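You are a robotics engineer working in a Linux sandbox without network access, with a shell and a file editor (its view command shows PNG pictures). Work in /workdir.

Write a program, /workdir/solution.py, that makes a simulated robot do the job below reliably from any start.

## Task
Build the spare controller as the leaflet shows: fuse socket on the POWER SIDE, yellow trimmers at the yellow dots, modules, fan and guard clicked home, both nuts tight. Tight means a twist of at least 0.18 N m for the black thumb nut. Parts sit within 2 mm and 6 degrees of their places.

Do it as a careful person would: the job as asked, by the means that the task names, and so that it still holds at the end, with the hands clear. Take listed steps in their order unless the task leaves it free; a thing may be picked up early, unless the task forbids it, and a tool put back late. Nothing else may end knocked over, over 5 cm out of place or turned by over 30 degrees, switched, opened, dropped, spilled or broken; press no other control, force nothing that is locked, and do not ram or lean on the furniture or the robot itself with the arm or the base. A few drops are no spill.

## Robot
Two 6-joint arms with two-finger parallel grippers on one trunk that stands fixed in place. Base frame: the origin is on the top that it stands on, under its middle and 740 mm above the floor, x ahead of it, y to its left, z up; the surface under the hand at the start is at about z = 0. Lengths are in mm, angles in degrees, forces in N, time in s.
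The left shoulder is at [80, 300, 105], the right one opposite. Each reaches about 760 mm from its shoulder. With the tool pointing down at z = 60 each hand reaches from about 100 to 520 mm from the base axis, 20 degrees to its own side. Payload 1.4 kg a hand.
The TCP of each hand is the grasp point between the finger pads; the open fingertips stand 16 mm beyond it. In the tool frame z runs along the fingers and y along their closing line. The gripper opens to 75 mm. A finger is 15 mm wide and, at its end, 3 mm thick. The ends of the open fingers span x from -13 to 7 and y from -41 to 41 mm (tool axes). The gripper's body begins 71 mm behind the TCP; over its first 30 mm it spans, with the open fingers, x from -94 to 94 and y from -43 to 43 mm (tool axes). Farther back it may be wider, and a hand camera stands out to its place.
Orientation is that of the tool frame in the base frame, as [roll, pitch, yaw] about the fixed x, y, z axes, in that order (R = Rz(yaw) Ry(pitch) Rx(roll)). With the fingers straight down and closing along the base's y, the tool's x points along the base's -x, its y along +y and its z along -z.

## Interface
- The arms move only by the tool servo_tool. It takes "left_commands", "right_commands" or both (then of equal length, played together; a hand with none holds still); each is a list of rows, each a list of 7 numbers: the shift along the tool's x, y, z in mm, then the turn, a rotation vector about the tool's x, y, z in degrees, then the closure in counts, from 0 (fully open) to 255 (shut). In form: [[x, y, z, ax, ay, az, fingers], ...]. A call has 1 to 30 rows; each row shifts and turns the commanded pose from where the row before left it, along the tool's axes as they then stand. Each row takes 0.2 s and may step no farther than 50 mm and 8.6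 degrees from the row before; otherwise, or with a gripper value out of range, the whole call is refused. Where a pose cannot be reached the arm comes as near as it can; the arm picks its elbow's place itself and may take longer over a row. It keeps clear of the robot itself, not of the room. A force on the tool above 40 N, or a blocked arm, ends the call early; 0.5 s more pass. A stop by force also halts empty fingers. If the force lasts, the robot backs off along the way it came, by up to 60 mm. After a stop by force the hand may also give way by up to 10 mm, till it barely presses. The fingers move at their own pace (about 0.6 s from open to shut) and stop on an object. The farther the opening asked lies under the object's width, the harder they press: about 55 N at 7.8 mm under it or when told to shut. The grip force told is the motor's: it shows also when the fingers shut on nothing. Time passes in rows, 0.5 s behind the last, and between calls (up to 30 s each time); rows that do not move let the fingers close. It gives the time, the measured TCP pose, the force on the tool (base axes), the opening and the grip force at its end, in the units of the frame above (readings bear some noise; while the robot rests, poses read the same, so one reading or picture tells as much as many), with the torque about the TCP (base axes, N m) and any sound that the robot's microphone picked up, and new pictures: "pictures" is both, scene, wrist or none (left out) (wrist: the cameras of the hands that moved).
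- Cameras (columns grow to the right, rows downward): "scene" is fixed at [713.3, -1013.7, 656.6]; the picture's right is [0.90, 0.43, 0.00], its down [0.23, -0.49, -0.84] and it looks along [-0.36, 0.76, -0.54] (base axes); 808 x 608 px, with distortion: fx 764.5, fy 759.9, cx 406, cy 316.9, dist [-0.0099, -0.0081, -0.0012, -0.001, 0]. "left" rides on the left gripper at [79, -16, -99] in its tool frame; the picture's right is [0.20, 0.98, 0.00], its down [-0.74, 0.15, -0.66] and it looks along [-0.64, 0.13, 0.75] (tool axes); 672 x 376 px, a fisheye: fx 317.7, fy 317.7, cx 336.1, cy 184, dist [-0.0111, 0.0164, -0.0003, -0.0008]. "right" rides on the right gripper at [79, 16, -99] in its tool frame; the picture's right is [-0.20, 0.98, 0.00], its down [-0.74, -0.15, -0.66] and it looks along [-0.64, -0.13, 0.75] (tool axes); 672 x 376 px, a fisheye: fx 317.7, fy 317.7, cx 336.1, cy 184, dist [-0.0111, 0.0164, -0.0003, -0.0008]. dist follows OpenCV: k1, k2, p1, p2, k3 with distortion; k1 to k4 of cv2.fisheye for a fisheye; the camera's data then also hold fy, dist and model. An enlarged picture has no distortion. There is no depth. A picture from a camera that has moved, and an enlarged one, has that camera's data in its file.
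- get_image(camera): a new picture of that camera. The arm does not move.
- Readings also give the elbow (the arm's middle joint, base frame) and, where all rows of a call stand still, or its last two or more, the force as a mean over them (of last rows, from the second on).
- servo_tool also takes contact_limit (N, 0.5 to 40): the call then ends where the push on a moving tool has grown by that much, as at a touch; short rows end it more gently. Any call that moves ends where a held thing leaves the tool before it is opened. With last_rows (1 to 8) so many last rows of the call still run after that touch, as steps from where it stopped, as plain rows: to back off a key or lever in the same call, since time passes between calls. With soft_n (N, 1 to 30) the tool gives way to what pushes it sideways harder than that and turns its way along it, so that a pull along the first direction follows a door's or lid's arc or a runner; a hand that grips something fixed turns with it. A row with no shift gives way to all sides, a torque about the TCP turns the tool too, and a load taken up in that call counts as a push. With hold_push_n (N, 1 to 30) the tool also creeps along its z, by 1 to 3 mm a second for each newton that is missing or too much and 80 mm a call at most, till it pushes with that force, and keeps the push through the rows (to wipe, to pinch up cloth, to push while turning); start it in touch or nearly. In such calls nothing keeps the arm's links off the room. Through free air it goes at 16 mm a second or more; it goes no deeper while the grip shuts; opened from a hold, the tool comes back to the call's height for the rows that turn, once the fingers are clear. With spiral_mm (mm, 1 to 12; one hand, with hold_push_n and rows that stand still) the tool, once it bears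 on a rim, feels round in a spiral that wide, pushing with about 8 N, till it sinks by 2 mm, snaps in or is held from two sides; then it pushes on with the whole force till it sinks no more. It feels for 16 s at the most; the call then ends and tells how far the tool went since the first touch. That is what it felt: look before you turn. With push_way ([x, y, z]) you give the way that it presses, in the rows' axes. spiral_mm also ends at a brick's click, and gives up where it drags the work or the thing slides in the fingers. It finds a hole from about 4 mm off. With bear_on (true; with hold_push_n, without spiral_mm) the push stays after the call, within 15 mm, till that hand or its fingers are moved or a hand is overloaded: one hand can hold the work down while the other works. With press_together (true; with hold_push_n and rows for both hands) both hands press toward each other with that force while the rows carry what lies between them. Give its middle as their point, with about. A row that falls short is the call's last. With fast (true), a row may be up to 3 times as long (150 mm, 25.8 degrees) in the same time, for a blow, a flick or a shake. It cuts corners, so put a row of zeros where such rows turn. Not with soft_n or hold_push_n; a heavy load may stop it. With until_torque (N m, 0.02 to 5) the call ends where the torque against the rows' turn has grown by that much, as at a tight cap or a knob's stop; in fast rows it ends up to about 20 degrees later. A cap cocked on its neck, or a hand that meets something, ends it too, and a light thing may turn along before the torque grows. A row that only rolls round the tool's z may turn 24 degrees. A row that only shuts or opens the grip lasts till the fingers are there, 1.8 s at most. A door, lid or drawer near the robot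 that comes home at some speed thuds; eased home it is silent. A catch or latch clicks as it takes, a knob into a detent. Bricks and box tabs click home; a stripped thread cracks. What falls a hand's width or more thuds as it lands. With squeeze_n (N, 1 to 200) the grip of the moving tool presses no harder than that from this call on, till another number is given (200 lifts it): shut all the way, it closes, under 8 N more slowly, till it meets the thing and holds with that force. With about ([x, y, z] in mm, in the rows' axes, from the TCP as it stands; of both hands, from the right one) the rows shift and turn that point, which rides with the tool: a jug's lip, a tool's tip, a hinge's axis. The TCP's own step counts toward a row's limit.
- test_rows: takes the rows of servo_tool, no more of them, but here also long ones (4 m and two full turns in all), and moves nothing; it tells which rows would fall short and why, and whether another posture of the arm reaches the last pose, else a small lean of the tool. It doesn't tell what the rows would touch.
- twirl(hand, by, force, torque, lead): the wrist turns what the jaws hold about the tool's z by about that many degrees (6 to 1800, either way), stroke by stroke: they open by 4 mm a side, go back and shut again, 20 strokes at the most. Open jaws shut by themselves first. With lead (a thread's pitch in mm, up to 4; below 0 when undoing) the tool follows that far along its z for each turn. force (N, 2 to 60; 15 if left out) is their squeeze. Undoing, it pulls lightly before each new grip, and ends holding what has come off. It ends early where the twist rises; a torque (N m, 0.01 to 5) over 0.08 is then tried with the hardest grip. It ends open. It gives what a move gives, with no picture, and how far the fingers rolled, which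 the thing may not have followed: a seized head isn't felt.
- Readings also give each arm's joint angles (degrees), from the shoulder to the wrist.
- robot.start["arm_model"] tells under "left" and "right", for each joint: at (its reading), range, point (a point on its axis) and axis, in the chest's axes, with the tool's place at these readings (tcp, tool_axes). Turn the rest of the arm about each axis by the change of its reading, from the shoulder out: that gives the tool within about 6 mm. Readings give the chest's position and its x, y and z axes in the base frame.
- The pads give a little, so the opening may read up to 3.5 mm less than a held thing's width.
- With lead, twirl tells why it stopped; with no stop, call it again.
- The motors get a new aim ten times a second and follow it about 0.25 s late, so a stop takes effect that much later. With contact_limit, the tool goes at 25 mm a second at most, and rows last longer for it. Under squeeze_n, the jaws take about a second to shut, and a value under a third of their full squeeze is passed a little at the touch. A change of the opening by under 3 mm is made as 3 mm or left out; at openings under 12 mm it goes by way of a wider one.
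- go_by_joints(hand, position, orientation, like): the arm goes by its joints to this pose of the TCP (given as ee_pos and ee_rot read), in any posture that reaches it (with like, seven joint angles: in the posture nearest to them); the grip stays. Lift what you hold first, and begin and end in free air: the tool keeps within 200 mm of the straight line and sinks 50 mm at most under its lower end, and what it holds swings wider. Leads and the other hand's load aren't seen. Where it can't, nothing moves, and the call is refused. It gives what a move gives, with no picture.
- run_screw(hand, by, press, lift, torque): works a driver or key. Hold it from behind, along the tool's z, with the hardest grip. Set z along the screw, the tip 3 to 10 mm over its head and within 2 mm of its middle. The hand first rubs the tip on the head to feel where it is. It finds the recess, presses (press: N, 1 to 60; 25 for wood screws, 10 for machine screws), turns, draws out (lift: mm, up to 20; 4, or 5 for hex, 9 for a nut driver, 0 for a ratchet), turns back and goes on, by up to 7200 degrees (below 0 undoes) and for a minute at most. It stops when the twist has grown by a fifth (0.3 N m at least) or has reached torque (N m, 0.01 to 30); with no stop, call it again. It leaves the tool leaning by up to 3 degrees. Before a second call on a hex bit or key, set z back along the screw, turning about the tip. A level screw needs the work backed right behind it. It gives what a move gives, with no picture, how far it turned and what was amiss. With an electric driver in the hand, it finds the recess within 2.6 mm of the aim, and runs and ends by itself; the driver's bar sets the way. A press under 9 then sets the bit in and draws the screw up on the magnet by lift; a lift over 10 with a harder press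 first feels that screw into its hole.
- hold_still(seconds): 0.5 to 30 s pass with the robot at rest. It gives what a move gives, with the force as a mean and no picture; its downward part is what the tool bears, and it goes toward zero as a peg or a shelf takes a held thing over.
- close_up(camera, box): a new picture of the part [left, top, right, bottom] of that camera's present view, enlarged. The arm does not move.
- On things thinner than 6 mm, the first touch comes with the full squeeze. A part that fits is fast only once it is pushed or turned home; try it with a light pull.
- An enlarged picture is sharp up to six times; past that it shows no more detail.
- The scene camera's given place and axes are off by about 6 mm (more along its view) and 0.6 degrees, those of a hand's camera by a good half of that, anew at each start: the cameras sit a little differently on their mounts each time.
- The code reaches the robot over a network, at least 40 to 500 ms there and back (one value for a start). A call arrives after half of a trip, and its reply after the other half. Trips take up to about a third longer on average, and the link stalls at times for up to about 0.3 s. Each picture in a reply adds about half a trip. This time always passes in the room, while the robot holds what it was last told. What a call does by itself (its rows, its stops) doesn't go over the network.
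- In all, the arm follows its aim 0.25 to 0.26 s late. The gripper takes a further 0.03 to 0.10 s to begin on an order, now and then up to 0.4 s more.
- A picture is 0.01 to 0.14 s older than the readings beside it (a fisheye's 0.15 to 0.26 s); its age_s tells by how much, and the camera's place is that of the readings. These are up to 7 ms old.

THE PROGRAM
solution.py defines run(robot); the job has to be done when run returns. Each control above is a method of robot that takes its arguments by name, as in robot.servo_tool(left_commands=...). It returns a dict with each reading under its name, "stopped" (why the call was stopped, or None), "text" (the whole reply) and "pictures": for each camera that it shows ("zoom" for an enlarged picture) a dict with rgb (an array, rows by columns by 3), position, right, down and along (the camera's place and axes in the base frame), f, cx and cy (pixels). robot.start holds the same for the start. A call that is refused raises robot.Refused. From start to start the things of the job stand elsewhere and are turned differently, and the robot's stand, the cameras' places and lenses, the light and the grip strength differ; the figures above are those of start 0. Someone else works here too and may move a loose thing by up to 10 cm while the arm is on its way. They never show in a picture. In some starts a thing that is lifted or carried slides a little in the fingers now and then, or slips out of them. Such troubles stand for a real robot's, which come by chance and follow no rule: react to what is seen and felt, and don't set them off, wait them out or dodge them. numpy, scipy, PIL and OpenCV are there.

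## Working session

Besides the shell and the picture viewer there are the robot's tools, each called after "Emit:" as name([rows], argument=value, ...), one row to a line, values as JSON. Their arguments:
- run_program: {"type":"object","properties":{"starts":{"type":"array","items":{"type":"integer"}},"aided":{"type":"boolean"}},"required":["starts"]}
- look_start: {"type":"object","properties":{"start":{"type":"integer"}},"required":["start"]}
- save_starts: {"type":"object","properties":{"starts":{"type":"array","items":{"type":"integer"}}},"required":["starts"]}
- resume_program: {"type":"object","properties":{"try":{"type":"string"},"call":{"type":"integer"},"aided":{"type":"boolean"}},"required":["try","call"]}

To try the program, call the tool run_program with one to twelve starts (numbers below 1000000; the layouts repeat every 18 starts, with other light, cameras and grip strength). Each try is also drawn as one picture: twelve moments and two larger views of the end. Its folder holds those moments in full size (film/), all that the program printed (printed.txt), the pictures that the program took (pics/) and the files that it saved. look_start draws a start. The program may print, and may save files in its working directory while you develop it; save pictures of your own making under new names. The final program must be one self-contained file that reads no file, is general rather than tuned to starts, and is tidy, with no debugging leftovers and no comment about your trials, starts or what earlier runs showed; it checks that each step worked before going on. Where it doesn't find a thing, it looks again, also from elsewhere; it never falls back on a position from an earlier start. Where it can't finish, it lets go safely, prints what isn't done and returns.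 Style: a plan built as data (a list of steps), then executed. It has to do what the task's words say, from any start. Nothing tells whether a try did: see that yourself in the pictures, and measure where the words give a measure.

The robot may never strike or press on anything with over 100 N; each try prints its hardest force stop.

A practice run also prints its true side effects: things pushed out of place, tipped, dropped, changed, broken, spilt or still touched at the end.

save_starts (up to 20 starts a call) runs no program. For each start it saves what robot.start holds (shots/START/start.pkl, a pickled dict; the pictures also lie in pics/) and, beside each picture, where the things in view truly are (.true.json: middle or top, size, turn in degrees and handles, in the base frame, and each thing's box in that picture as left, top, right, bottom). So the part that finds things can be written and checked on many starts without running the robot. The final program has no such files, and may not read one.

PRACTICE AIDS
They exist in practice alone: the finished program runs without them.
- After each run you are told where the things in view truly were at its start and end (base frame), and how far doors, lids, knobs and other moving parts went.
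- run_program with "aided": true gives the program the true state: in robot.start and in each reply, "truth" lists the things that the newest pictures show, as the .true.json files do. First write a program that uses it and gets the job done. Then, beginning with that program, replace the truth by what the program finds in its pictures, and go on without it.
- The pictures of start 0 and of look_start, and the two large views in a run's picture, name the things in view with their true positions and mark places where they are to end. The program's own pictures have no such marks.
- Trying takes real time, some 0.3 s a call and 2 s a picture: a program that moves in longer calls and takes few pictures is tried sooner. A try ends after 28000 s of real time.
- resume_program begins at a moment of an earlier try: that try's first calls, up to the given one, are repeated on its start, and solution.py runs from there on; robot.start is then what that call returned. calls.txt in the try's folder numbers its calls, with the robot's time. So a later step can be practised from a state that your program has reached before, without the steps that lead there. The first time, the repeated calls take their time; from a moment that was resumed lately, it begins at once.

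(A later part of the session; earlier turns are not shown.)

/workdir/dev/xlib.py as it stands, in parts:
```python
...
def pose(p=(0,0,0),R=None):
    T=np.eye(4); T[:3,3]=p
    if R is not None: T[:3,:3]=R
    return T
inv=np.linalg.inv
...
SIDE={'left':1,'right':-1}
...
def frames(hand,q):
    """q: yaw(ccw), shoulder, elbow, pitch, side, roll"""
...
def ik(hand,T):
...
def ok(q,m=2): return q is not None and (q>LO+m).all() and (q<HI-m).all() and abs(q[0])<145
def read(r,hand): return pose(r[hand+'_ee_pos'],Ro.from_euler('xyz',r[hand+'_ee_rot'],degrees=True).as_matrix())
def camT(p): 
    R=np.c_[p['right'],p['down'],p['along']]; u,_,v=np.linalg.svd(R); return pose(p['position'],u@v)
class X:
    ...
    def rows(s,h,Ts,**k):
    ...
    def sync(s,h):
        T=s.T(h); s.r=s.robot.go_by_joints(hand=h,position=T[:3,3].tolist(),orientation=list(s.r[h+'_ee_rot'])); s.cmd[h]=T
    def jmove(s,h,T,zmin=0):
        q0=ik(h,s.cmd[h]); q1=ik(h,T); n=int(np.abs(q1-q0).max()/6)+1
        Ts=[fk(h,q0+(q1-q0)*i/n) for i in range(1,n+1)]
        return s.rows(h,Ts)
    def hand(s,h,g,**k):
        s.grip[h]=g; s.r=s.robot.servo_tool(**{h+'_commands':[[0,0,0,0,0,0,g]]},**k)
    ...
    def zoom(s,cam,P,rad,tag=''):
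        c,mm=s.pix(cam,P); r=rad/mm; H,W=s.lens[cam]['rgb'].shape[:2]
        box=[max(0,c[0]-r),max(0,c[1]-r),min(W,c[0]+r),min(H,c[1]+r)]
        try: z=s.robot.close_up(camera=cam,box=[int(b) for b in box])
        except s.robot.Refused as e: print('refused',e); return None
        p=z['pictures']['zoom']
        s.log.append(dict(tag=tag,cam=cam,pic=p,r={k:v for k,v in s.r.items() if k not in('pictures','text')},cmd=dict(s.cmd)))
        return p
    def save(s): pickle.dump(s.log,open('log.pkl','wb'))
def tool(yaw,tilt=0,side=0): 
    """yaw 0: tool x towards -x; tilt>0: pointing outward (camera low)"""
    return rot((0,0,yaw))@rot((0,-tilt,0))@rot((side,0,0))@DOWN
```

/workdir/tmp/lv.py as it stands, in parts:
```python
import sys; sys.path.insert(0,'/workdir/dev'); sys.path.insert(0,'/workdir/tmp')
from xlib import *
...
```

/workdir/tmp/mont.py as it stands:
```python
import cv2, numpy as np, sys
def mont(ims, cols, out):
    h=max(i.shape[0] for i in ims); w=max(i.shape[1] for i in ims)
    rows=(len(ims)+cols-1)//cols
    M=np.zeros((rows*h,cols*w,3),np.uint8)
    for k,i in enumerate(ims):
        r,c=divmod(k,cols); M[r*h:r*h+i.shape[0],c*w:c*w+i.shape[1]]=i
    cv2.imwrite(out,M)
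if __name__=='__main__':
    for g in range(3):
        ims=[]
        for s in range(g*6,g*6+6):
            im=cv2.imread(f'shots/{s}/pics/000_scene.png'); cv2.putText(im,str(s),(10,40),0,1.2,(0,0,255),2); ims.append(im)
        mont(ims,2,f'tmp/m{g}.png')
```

View /workdir/tmp/a.png

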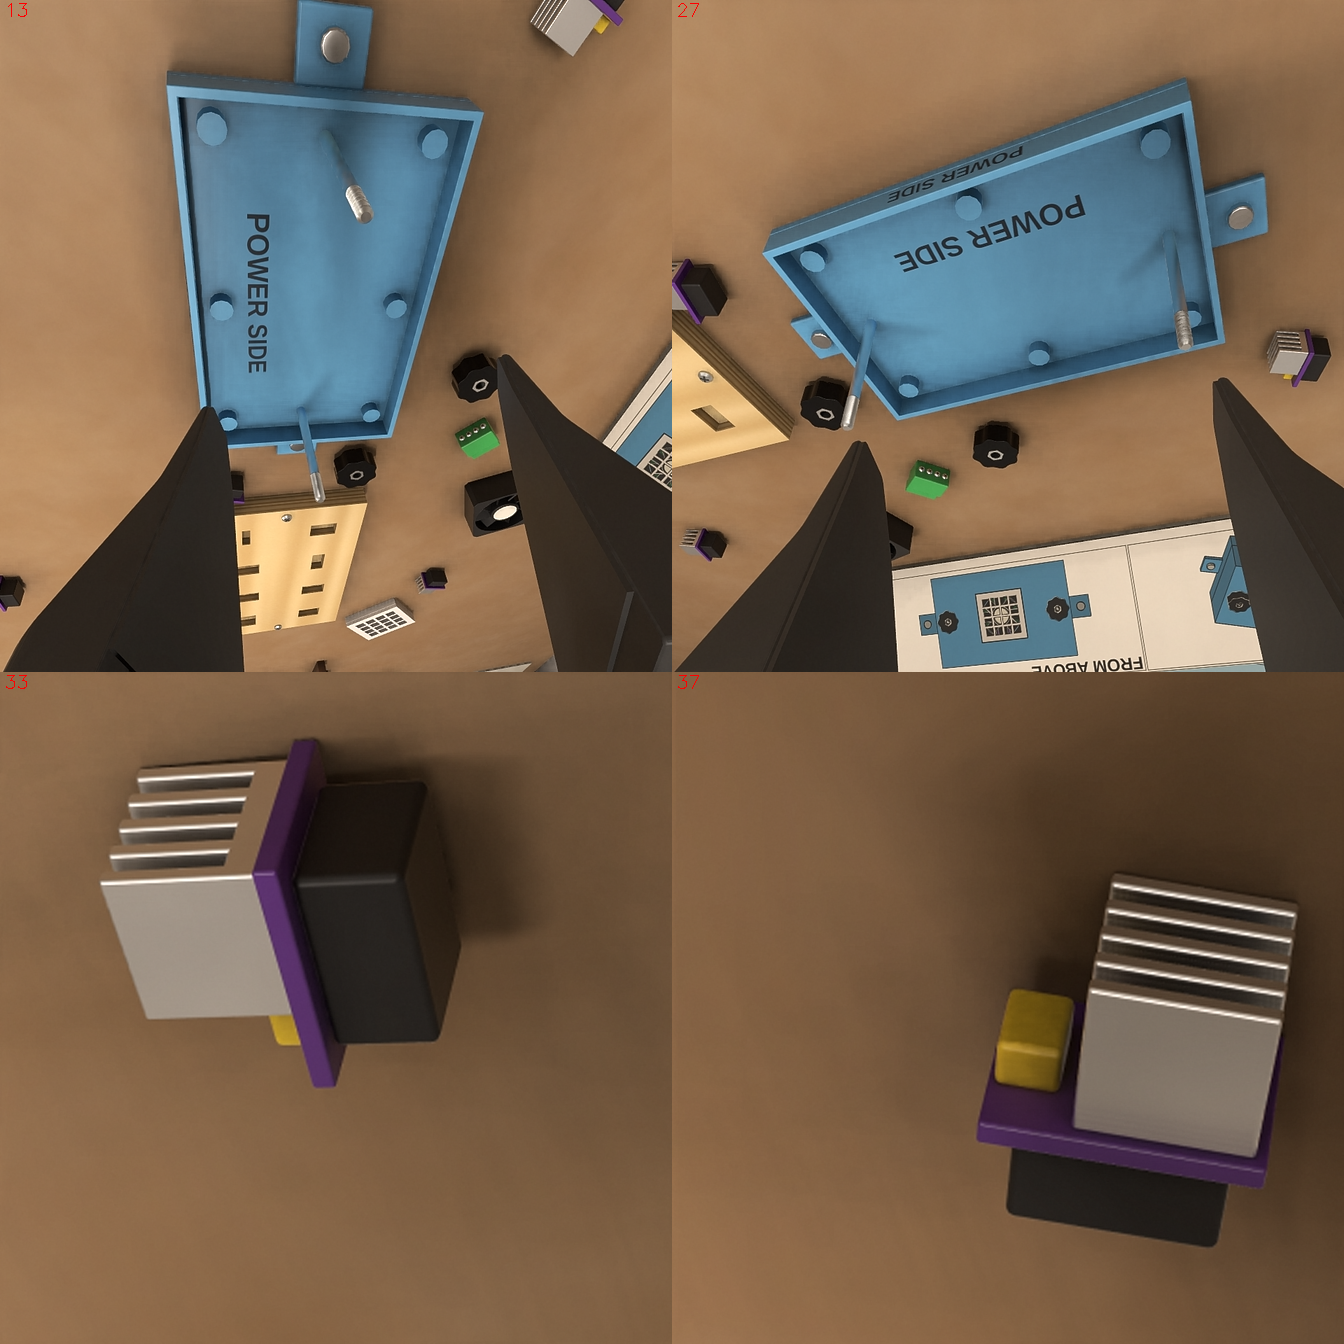

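```bash
cd /workdir; cat > tmp/rect.py <<'E'
import sys; sys.path.insert(0,'/workdir/dev'); sys.path.insert(0,'/workdir/tmp')
from xlib import *
from mont import mont
def rect(p,T,ax,lim,c,sc=4,grid=10,C=None):
    u=np.arange(lim[0],lim[1],1/sc); v=np.arange(lim[2],lim[3],1/sc); U,V=np.meshgrid(u,v)
    P=np.zeros(U.shape+(3,))+c; P[...,ax[0]]=U; P[...,ax[1]]=V
    M=inv(camT(p) if C is None else C)@T; x=P@M[:3,:3].T+M[:3,3]
    im=cv2.remap(p['rgb'][...,::-1],(p['cx']+p['f']*x[...,0]/x[...,2]).astype('f4'),(p['cy']+p['f']*x[...,1]/x[...,2]).astype('f4'),cv2.INTER_CUBIC)
    im=(255*(im/255.)**.7).astype('u1'); ov=im.copy()
    for g in range(-400,400,grid):
        a=int((g-lim[0])*sc); b=int((g-lim[2])*sc); col=(0,0,255) if g==0 else (255,255,0)
        cv2.line(ov,(a,0),(a,im.shape[0]),col,1); cv2.line(ov,(0,b),(im.shape[1],b),col,1)
    im=cv2.addWeighted(im,.7,ov,.3,0)
    for g in range(-400,400,grid*2):
        a=int((g-lim[0])*sc); b=int((g-lim[2])*sc)
        cv2.putText(im,str(g),(a,12),0,.4,(255,255,255),1); cv2.putText(im,str(g),(0,b),0,.4,(255,255,255),1)
    return im
if __name__=='__main__':
    L=pickle.load(open('runs/006_start14/log.pkl','rb'))
    ims=[]
    for i,ax,lim,c,sc in [(6,(0,2),(-110,30,-110,30),0,5),(3,(0,2),(-110,30,-110,30),37,5),(4,(0,2),(-150,110,-280,30),0,2.25),(0,(1,2),(-130,130,-280,30),-44,2.25)]:
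        T=read(L[i]['r'],'right'); print((inv(T)@camT(L[i]['pic']))[:3,3])
        ims.append(rect(L[i]['pic'],T,ax,lim,c if i!=3 else c*np.sign((inv(T)@camT(L[i]['pic']))[1,3]),sc))
    mont(ims,2,'tmp/a.png')
E
python3 tmp/rect.py
```

```text
[ 147.41 -681.29 -431.54]
[-160.99  677.56 -434.49]
[ 147.55 -680.57 -433.12]
[-675.91 -154.29 -446.06]
```

View /workdir/tmp/a.png

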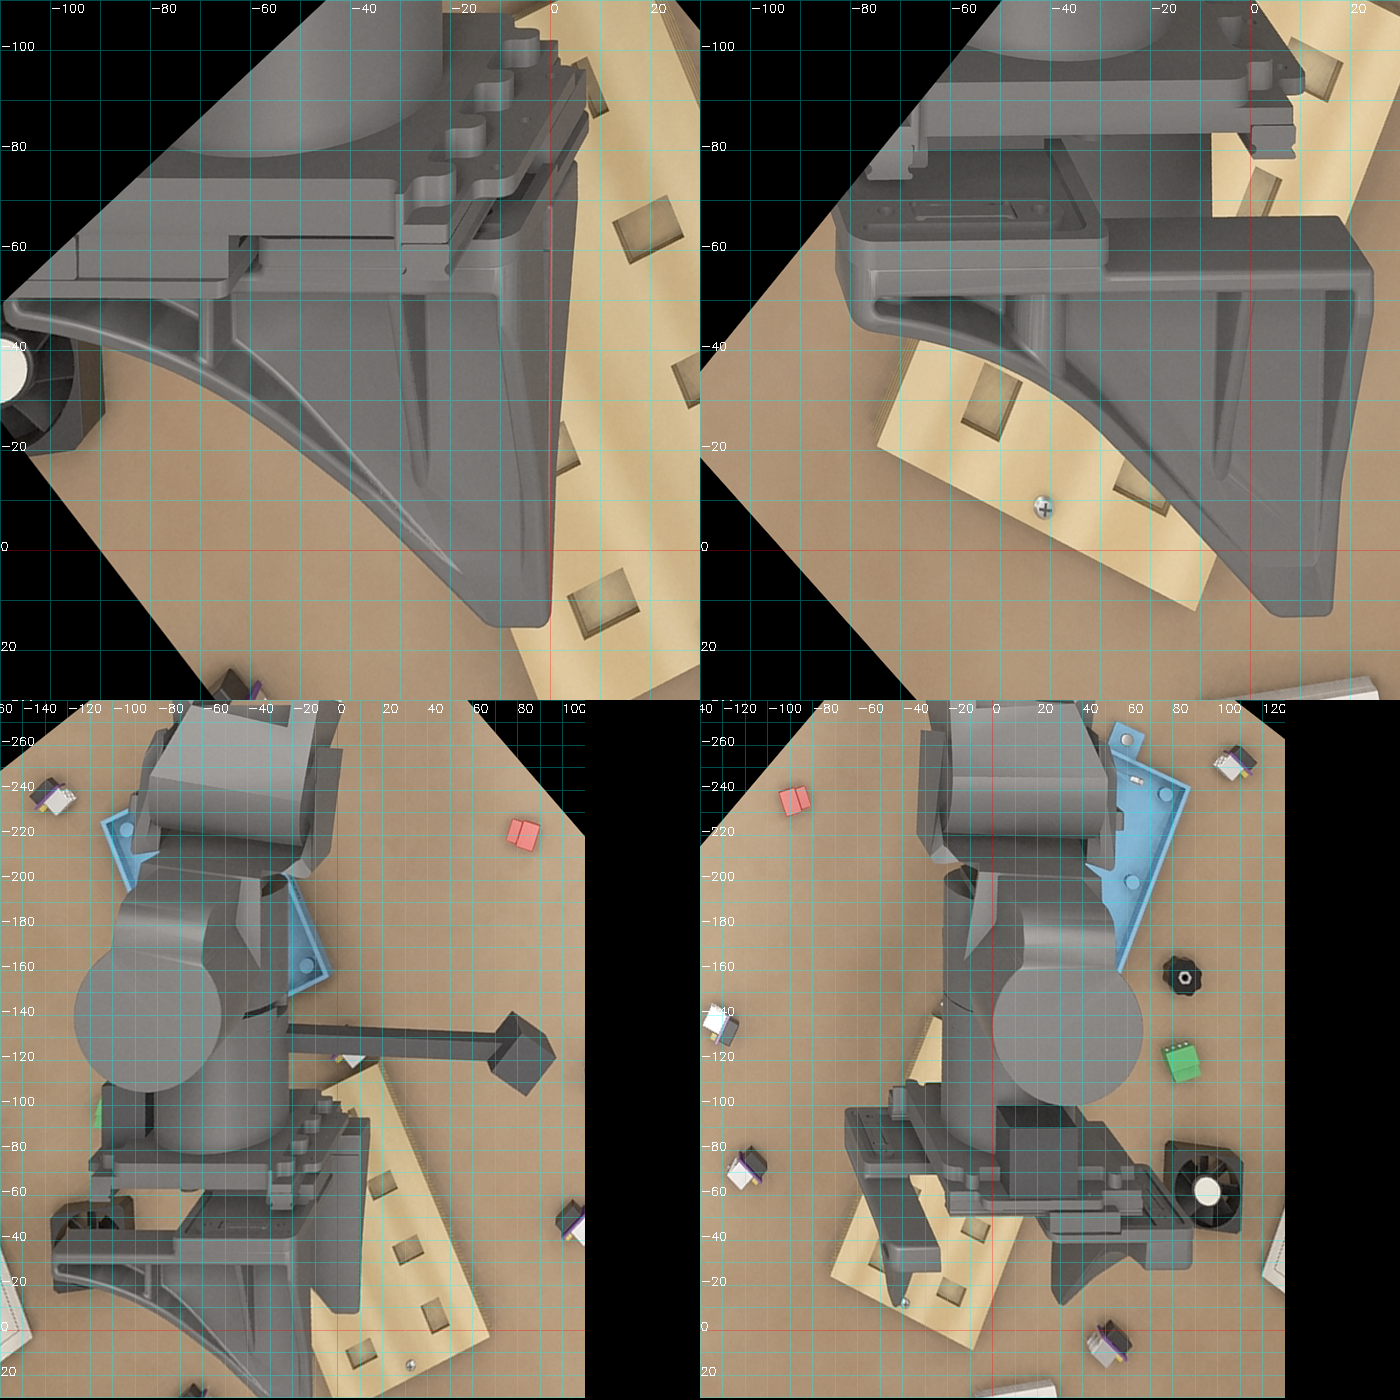

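```bash
cd /workdir; cat > solution.py <<'E'
import sys; sys.path.insert(0,'/workdir/dev')
from xlib import *
def run(robot):
    x=X(robot)
    tr=robot.start['truth']
    for h in SIDE: x.sync(h)
    rng=np.random.default_rng(1)
    def look(h,P,tag,rad,opts,n=1):
        for yaw,tilt,side,d in opts:
            a=np.degrees(np.arctan2(P[1]-300*SIDE[h],P[0]-60))
            R=tool(a+yaw,tilt,side)
            ray=R@np.array([-np.sin(np.radians(25)),0.1*SIDE[h],np.cos(np.radians(25))])
            p=np.array(P)-ray*d-R@(79,-16*SIDE[h],-99)
            T=pose(p,R)
            if not ok(ik(h,T)) or p[2]<85 or (T@(79,16,-99,1))[2]<100: continue
            F=frames(h,ik(h,T))
            if max((F[-1]@(-94,0,-60,1))[0],F[4][0,3]+70,p[0]+40)>525: continue
            C=x.cmd[h].copy(); C[2,3]=max(C[2,3],130); 
            if ok(ik(h,C)): x.rows(h,[C])
            x.jmove(h,T); x.zoom(h,P,rad,tag); return
    h='right'
    cam=np.array(robot.start['pictures']['scene']['position'])
    x.jmove('left',pose((200,500,150),tool(55)))
    x.jmove(h,pose((380,-300,260),tool(0,45)))
    p=np.array((480,-280,450.)); v=cam-p; v/=np.linalg.norm(v)
    z=np.array((1,0,0.)); z-=v*(z@v); z/=np.linalg.norm(z)
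    for R in (np.c_[np.cross(v,z),v,z],np.c_[-v,np.cross(z,-v),z],np.c_[np.cross(-v,z),-v,z]):
        T=pose(p,R); print(ik(h,T))
        x.jmove(h,T); x.zoom('scene',(T@(0,0,-110,1))[:3],170,'grip')
        x.zoom('scene',(T@(-20,0,-30,1))[:3],90,'tip')
        x.hand(h,255); x.zoom('scene',(T@(-20,0,-30,1))[:3],90,'tip'); x.hand(h,0)
    x.jmove(h,pose((380,-300,260),tool(0,45)))
    x.jmove(h,pose((330,-330,200),tool(0,15)))
    tr=tr+[dict(name='tray',centre=[300,-215,10],size=[160]),dict(name='base',centre=[290,45,10],size=[160])]
    for h,names in (('right',('radio module','black fan','white fan guard','tray','base','circuit board')),('left',('blue hood','circuit board','base'))):
        for t in tr:
            if t['name'] in names:
                for yaw in (-90,-45,0,45,90):
                    big=max(t['size'])>100
                    opts=[(yaw+rng.uniform(-20,20),rng.uniform(0,20),rng.uniform(-10,10),rng.uniform(190,220)+40*big) for k in range(100)]
                    look(h,t['centre'],t['name'],max(t['size'])*(.62 if big else .85)+5,opts)
        if h=='right':
            x.jmove(h,pose((300,-400,200),tool(-20,15)))
            x.zoom('scene',(300,-215,10),140,'tray'); x.zoom('scene',(138,111,10),95,'circuit board'); x.zoom('scene',(385,349,20),110,'blue hood');x.zoom('scene',(290,45,20),120,'base')
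    x.save()
E
```

```text
(no output)
```

Emit:
run_program(starts=[11], aided=true)

```text
start 11: the program ran to its end; ended at 226 s after 170 calls; force stops 0; side effects: none; picture: runs/007_start11/film.png
truly, at the start (base frame, mm): circuit board middle [138.0, 111.0, 10.0], turned 88.0 degrees; blue hood middle [385.0, 349.0, 23.0], turned -83.0 degrees; motor driver middle [463.0, -218.0, 8.0], turned -82.0 degrees; motor driver middle [234.0, -72.0, 8.0], turned 163.0 degrees; motor driver middle [149.0, -6.0, 8.0], turned -174.0 degrees; motor driver middle [460.0, -285.0, 8.0], turned 175.0 degrees; motor driver middle [103.0, -56.0, 8.0], turned -154.0 degrees; red fuse middle [361.0, -64.0, 4.0], turned 137.0 degrees; terminal block middle [475.0, -39.0, 7.0], turned -132.0 degrees; radio module middle [155.0, -110.0, 8.0], turned 161.0 degrees; black fan middle [436.0, -109.0, 10.0], turned 170.0 degrees; white fan guard middle [382.0, -337.0, 5.0], turned 111.0 degrees; black thumb nut middle [418.0, 102.0, 8.0], turned -90.0 degrees; black thumb nut middle [451.0, 23.0, 8.0], turned 155.0 degrees; t-shaped letter middle [345.0, -455.0, 9.0], turned 175.0 degrees; l-shaped letter middle [260.0, -455.0, 9.0], turned 80.0 degrees
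truly, at the end (base frame, mm): circuit board middle [138.0, 111.0, 10.0], turned 88.0 degrees; blue hood middle [385.0, 349.0, 23.0], turned -83.0 degrees; motor driver middle [463.0, -218.0, 8.0], turned -82.0 degrees; motor driver middle [234.0, -72.0, 8.0], turned 163.0 degrees; motor driver middle [149.0, -6.0, 8.0], turned -174.0 degrees; motor driver middle [460.0, -285.0, 8.0], turned 175.0 degrees; motor driver middle [103.0, -56.0, 8.0], turned -154.0 degrees; red fuse middle [361.0, -64.0, 4.0], turned 137.0 degrees; terminal block middle [475.0, -39.0, 7.0], turned -132.0 degrees; radio module middle [191.0, -69.0, 8.0], turned 125.0 degrees; black fan middle [436.0, -109.0, 10.0], turned 170.0 degrees; white fan guard middle [382.0, -337.0, 5.0], turned 111.0 degrees; black thumb nut middle [418.0, 102.0, 8.0], turned -90.0 degrees; black thumb nut middle [451.0, 23.0, 8.0], turned 155.0 degrees; l-shaped letter middle [260.0, -455.0, 9.0], turned 80.0 degrees; t-shaped letter middle [345.0, -455.0, 9.0], turned 175.0 degrees
[-12.29  -3.36 119.78 -69.61 -24.68  81.16]
[ -2.49 -12.68 124.29 -62.28 -17.38 -15.86]
[   3.08   -3.44  127.27  -73.52  -13.12 -109.58]
```

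```bash
cd /workdir; R=$(ls -d runs/* | tail -1); cat $R/printed.txt | head; python3 - $R <<'E'
import sys; sys.path.insert(0,'/workdir/tmp')
from rect import *
L=pickle.load(open(sys.argv[1]+'/log.pkl','rb'))
print([(i,l['tag'][:6]) for i,l in enumerate(L)])
ims=[]
for i,ax,lim,c,sc in [(2,(0,2),(-110,30,-110,30),0,5),(4,(1,2),(-80,80,-110,30),0,4.4),(0,(0,2),(-170,130,-280,30),0,2.25),(3,(1,2),(-150,150,-280,30),-44,2.25)]:
    T=read(L[i]['r'],'right'); print((inv(T)@camT(L[i]['pic']))[:3,3])
    ims.append(rect(L[i]['pic'],T,ax,lim,c,sc))
mont(ims,2,'tmp/a.png')
E
```

```text
[-12.29  -3.36 119.78 -69.61 -24.68  81.16]
[ -2.49 -12.68 124.29 -62.28 -17.38 -15.86]
[   3.08   -3.44  127.27  -73.52  -13.12 -109.58]
[(0, 'grip'), (1, 'tip'), (2, 'tip'), (3, 'grip'), (4, 'tip'), (5, 'tip'), (6, 'grip'), (7, 'tip'), (8, 'tip'), (9, 'circui'), (10, 'circui'), (11, 'circui'), (12, 'circui'), (13, 'circui'), (14, 'radio '), (15, 'radio '), (16, 'radio '), (17, 'radio '), (18, 'radio '), (19, 'black '), (20, 'black '), (21, 'black '), (22, 'black '), (23, 'black '), (24, 'white '), (25, 'white '), (26, 'white '), (27, 'white '), (28, 'white '), (29, 'tray'), (30, 'tray'), (31, 'tray'), (32, 'tray'), (33, 'tray'), (34, 'base'), (35, 'base'), (36, 'base'), (37, 'base'), (38, 'base'), (39, 'tray'), (40, 'circui'), (41, 'blue h'), (42, 'base'), (43, 'circui'), (44, 'circui'), (45, 'circui'), (46, 'circui'), (47, 'circui'), (48, 'blue h'), (49, 'blue h'), (50, 'blue h'), (51, 'blue h'), (52, 'blue h'), (53, 'base'), (54, 'base'), (55, 'base'), (56, 'base'), (57, 'base')]
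[ -0.7  927.83   2.95]
[-933.28    4.29    0.61]
[ -2.28 927.56   3.96]
[-933.28    4.29    0.61]
```

View /workdir/tmp/a.png

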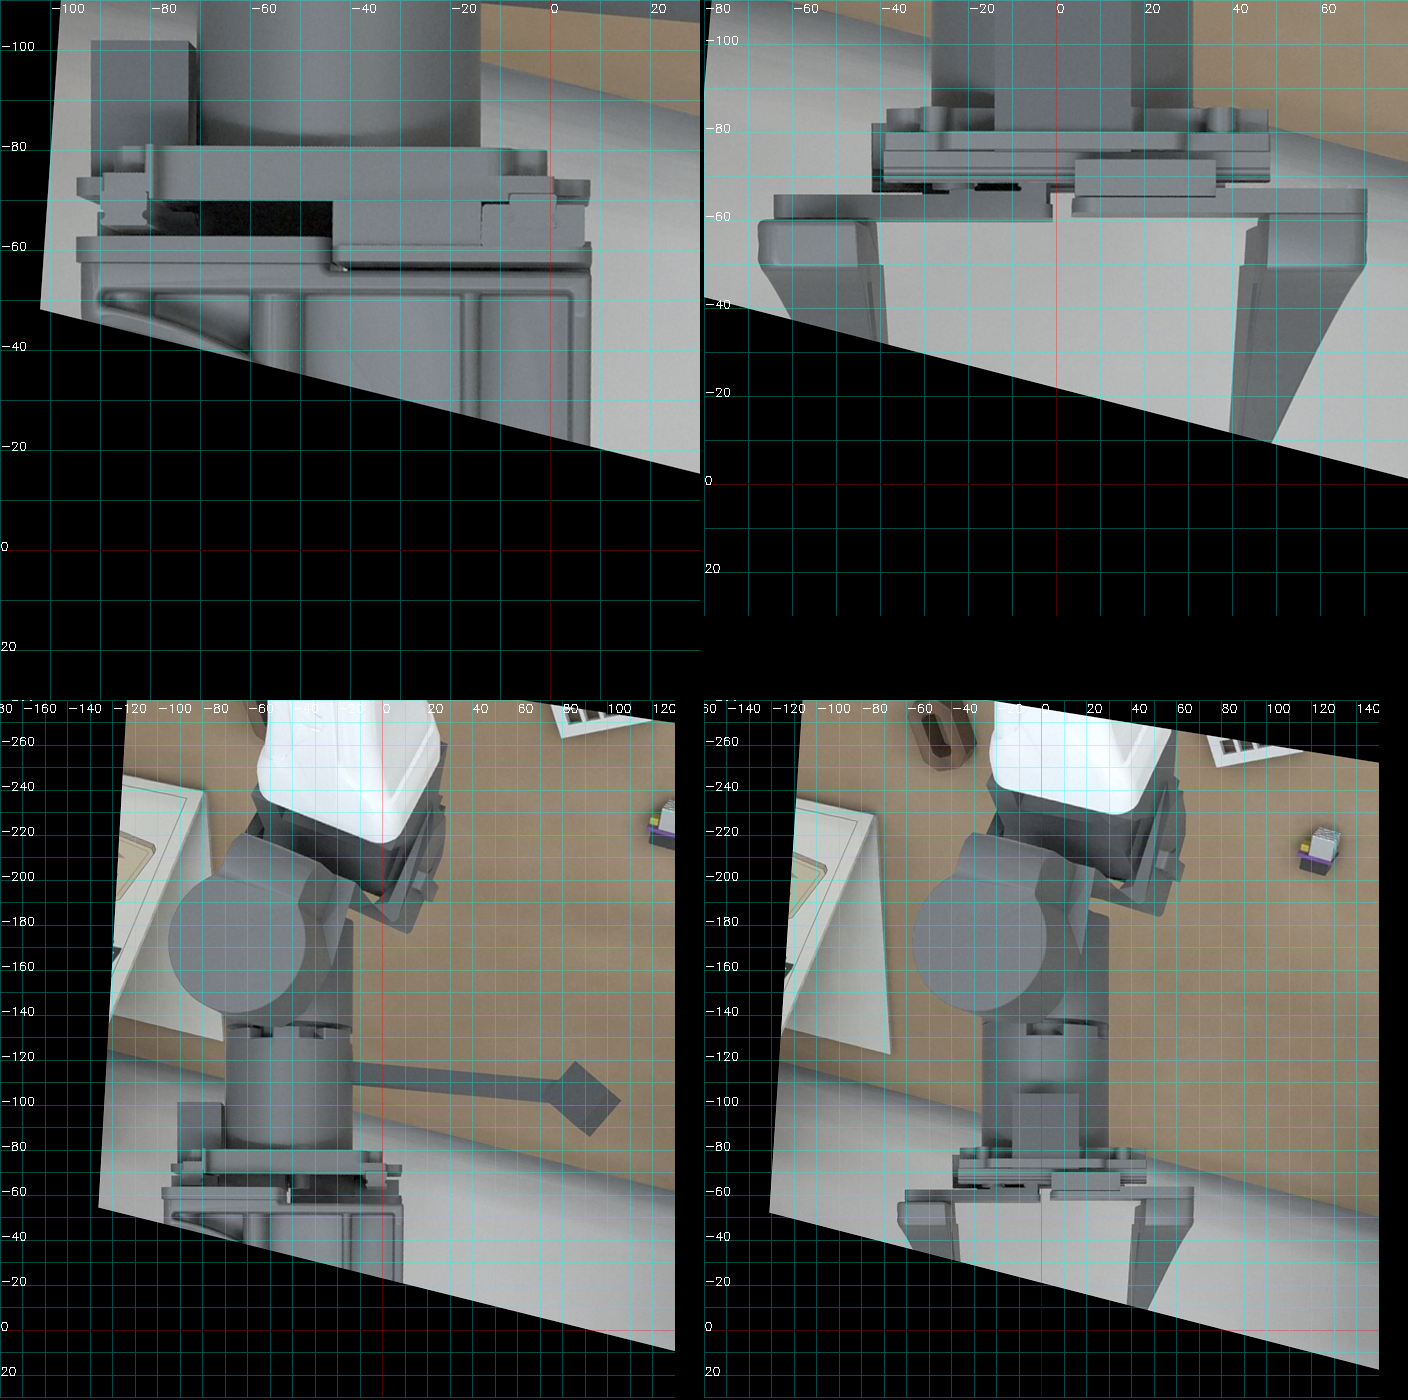

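```bash
cd /workdir; python3 tmp/lv.py runs/007_start11 5 .48 14 15 16 17 18 19 20 21 22 23 24 25 26 27 28 48 49 50 51 52
```

```text
(no output)
```

View /workdir/tmp/a.png

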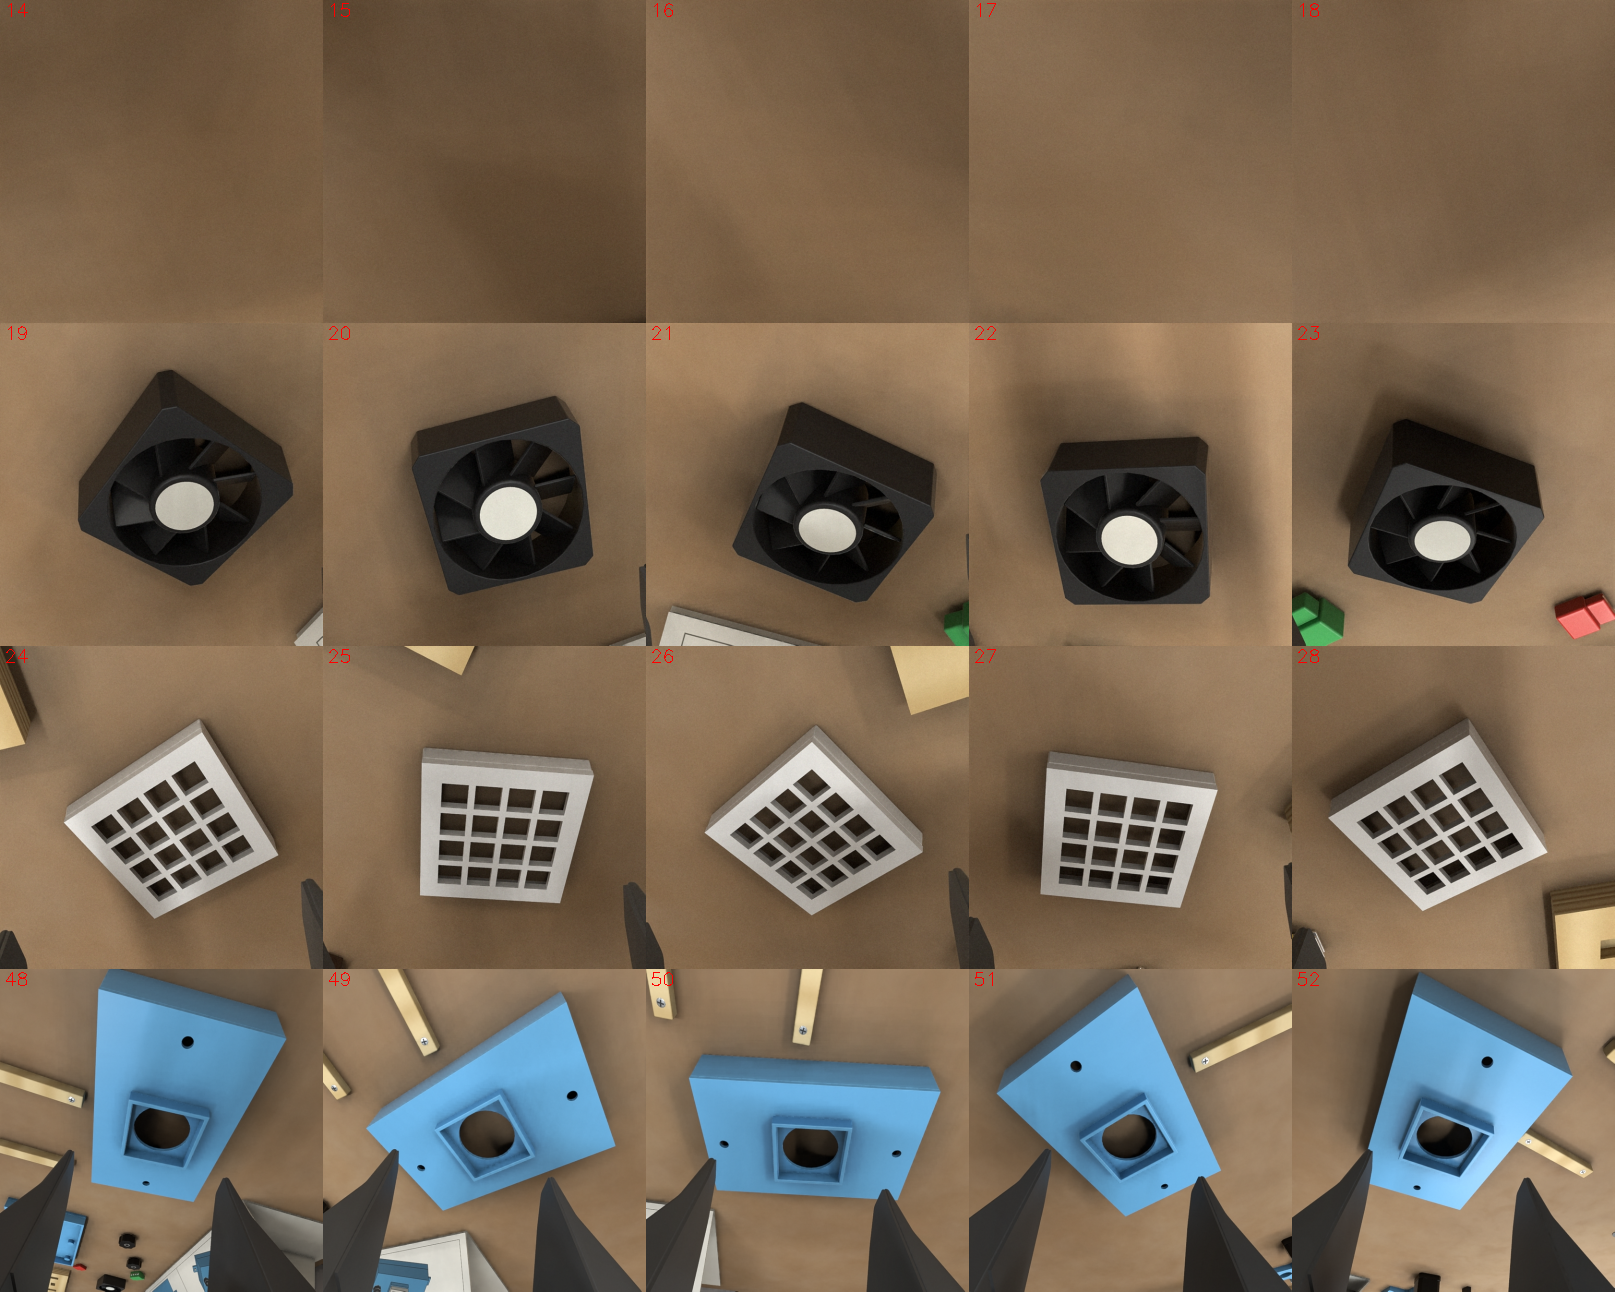

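```bash
cd /workdir; cat > tmp/r2.py <<'E'
import sys; sys.path.insert(0,'/workdir/tmp')
from rect import *
L=pickle.load(open('runs/007_start11/log.pkl','rb'))
ims=[cv2.resize(L[i]['pic']['rgb'][...,::-1],None,fx=1,fy=1) for i in (39,40,41,42)]
print([i.shape for i in ims])
mont(ims,2,'tmp/a.png')
E
python3 tmp/r2.py
```

```text
[(609, 808, 3), (609, 808, 3), (609, 808, 3), (609, 808, 3)]
```

View /workdir/tmp/a.png

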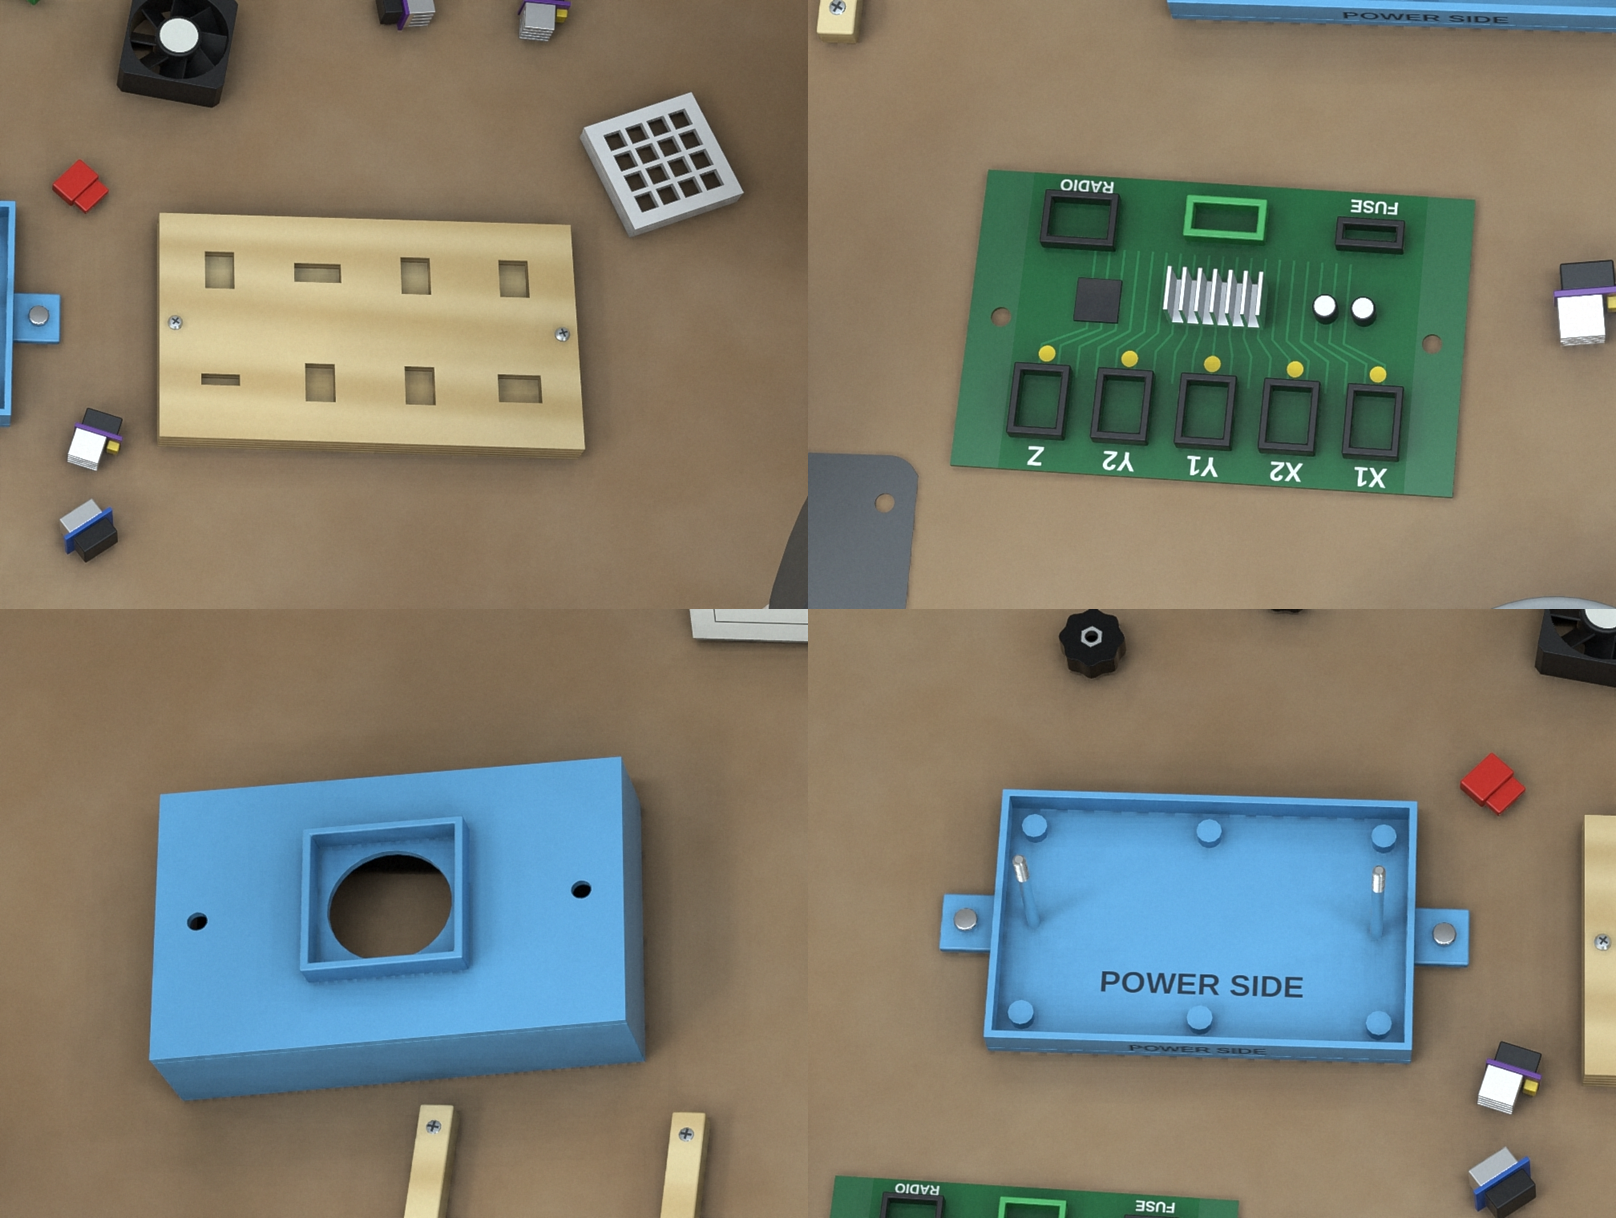

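```bash
cd /workdir; cat > tmp/r3.py <<'E'
import sys; sys.path.insert(0,'/workdir/tmp')
from rect import *
L=pickle.load(open('runs/007_start11/log.pkl','rb'))
def bp(p,u,v,z):
    C=camT(p); d=C[:3,:3]@((u-p['cx'])/p['f'],(v-p['cy'])/p['f'],1); return C[:3,3]+d*(z-C[2,3])/d[2]
def frame(p,cs,z):
    P=np.array([bp(p,*c,z) for c in cs]); c=P.mean(0); ex=(P[1]-P[0]+P[2]-P[3])/2; ey=(P[3]-P[0]+P[2]-P[1])/2
    print('size',np.linalg.norm(ex),np.linalg.norm(ey),c,np.degrees(np.arctan2(ex[1],ex[0])))
    return pose((c[0],c[1],0),rot((0,0,np.degrees(np.arctan2(ex[1],ex[0])))))
def show(p,T,name,pts,z): print(name,z,[np.round((inv(T)@np.r_[bp(p,*c,z),1])[:2],1).tolist() for c in pts])
p=L[39]['pic']; T=frame(p,[(159,436),(585,449),(571,225),(160,213)],12)
show(p,T,'pockets',[(205,252),(235,288),(294,263),(341,283),(401,258),(431,294),(498,261),(529,297),(201,373),(240,386),(305,364),(335,402),(405,367),(435,405),(498,375),(542,403),(175,322),(562,334)],12)
p=L[40]['pic']; o=np.array((808,0)); f=lambda *a:[np.array(x)-o for x in a]
T=frame(p,f((1475,199),(988,169),(950,465),(1453,497)),1.6)
show(p,T,'holes',f((1001,316),(1432,344)),1.6)
show(p,T,'dots',f((1047,353),(1130,358),(1212,364),(1295,369),(1378,374)),1.6)
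show(p,T,'drv',f((1015,362),(1006,432),(1062,436),(1348,383),(1404,386),(1399,457)),7.6)
show(p,T,'front',f((1047,189),(1116,244),(1187,196),(1265,235),(1337,216),(1403,247)),7.6)
show(p,T,'chip',f((1078,277),(1119,321)),3)
show(p,T,'caps',f((1324,305),(1363,307)),11)
show(p,T,'fins',f((1167,266),(1163,309),(1264,272),(1261,314)),20)
p=L[41]['pic']; o=np.array((0,609))
T=frame(p,f((149,1060),(625,1020),(621,757),(160,795)),35)
show(p,T,'holes',f((197,921),(581,889)),35)
show(p,T,'collar',f((300,971),(464,958),(463,817),(303,829),(308,963),(455,824)),45)
show(p,T,'hole',f((327,910),(453,903)),35)
p=L[42]['pic']; o=np.array((808,609))
T=frame(p,f((984,1037),(1412,1050),(1417,801),(1003,789)),16)
show(p,T,'posts',f((1034,825),(1209,831),(1383,835),(1020,1012),(1199,1017),(1379,1023)),9)
show(p,T,'lugs',f((943,894),(940,949),(1469,910),(1468,964),(965,918),(1444,933)),3)
show(p,T,'text',f((1101,972),(1303,997)),3)
for z in (55,60,65,70): show(p,T,'stud',f((1019,860),(1379,870)),z)
E
python3 tmp/r3.py
```

```text
size 192.15393732062597 110.85181128273302 [ 287.22 -198.07   12.  ] -89.76664888610216
pockets 12 [[-74.9, 36.2], [-61.1, 18.4], [-33.6, 31.9], [-12.0, 22.5], [16.2, 36.0], [29.4, 18.3], [61.2, 36.0], [74.6, 18.3], [-77.2, -24.3], [-59.4, -30.0], [-29.6, -18.3], [-16.3, -36.4], [16.1, -18.3], [29.1, -36.4], [58.4, -20.9], [77.7, -33.9], [-88.9, 0.5], [88.8, 0.3]]
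size 157.24614271430167 96.86154209719027 [132.33 110.44   1.6 ] 88.40241736327006
holes 1.6 [[68.5, -0.2], [-68.4, 0.1]]
dots 1.6 [[52.6, 10.8], [26.3, 10.7], [0.3, 11.0], [-26.0, 10.9], [-52.2, 10.9]]
drv 7.6 [[61.3, 15.8], [61.4, 38.2], [43.8, 38.4], [-43.5, 15.8], [-61.1, 15.7], [-61.3, 38.3]]
front 7.6 [[57.9, -41.2], [33.9, -24.4], [13.0, -41.7], [-13.1, -30.4], [-35.3, -38.2], [-57.1, -29.3]]
chip 3 [[45.4, -14.1], [30.8, -0.6]]
caps 11 [[-34.1, -7.9], [-46.4, -8.0]]
fins 20 [[15.3, -14.8], [15.1, -0.9], [-15.2, -14.8], [-15.6, -1.3]]
size 166.86851165511194 106.27693841800938 [380.36 350.52  35.  ] -82.54600376786131
holes 35 [[-68.4, 0.3], [68.4, 0.4]]
collar 45 [[-28.3, -28.4], [29.2, -28.6], [28.7, 27.9], [-28.3, 28.4], [-25.5, -25.5], [25.9, 25.3]]
hole 35 [[-22.2, 0.4], [22.7, -1.0]]
size 166.92613692226243 106.61204080703959 [290.52  49.11  16.  ] -89.7590630098075
posts 9 [[-70.8, 41.0], [-0.0, 40.6], [70.2, 41.1], [-71.0, -39.8], [-0.4, -39.6], [70.5, -39.9]]
lugs 3 [[-106.1, 12.1], [-105.4, -11.7], [105.5, 11.9], [105.4, -11.4], [-96.4, 2.0], [95.7, 1.6]]
text 3 [[-40.6, -19.5], [40.2, -27.6]]
stud 55 [[-70.1, 5.4], [68.4, 5.6]]
stud 60 [[-69.5, 3.2], [68.4, 3.4]]
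stud 65 [[-68.8, 1.0], [68.3, 1.3]]
stud 70 [[-68.2, -1.2], [68.2, -0.9]]
```

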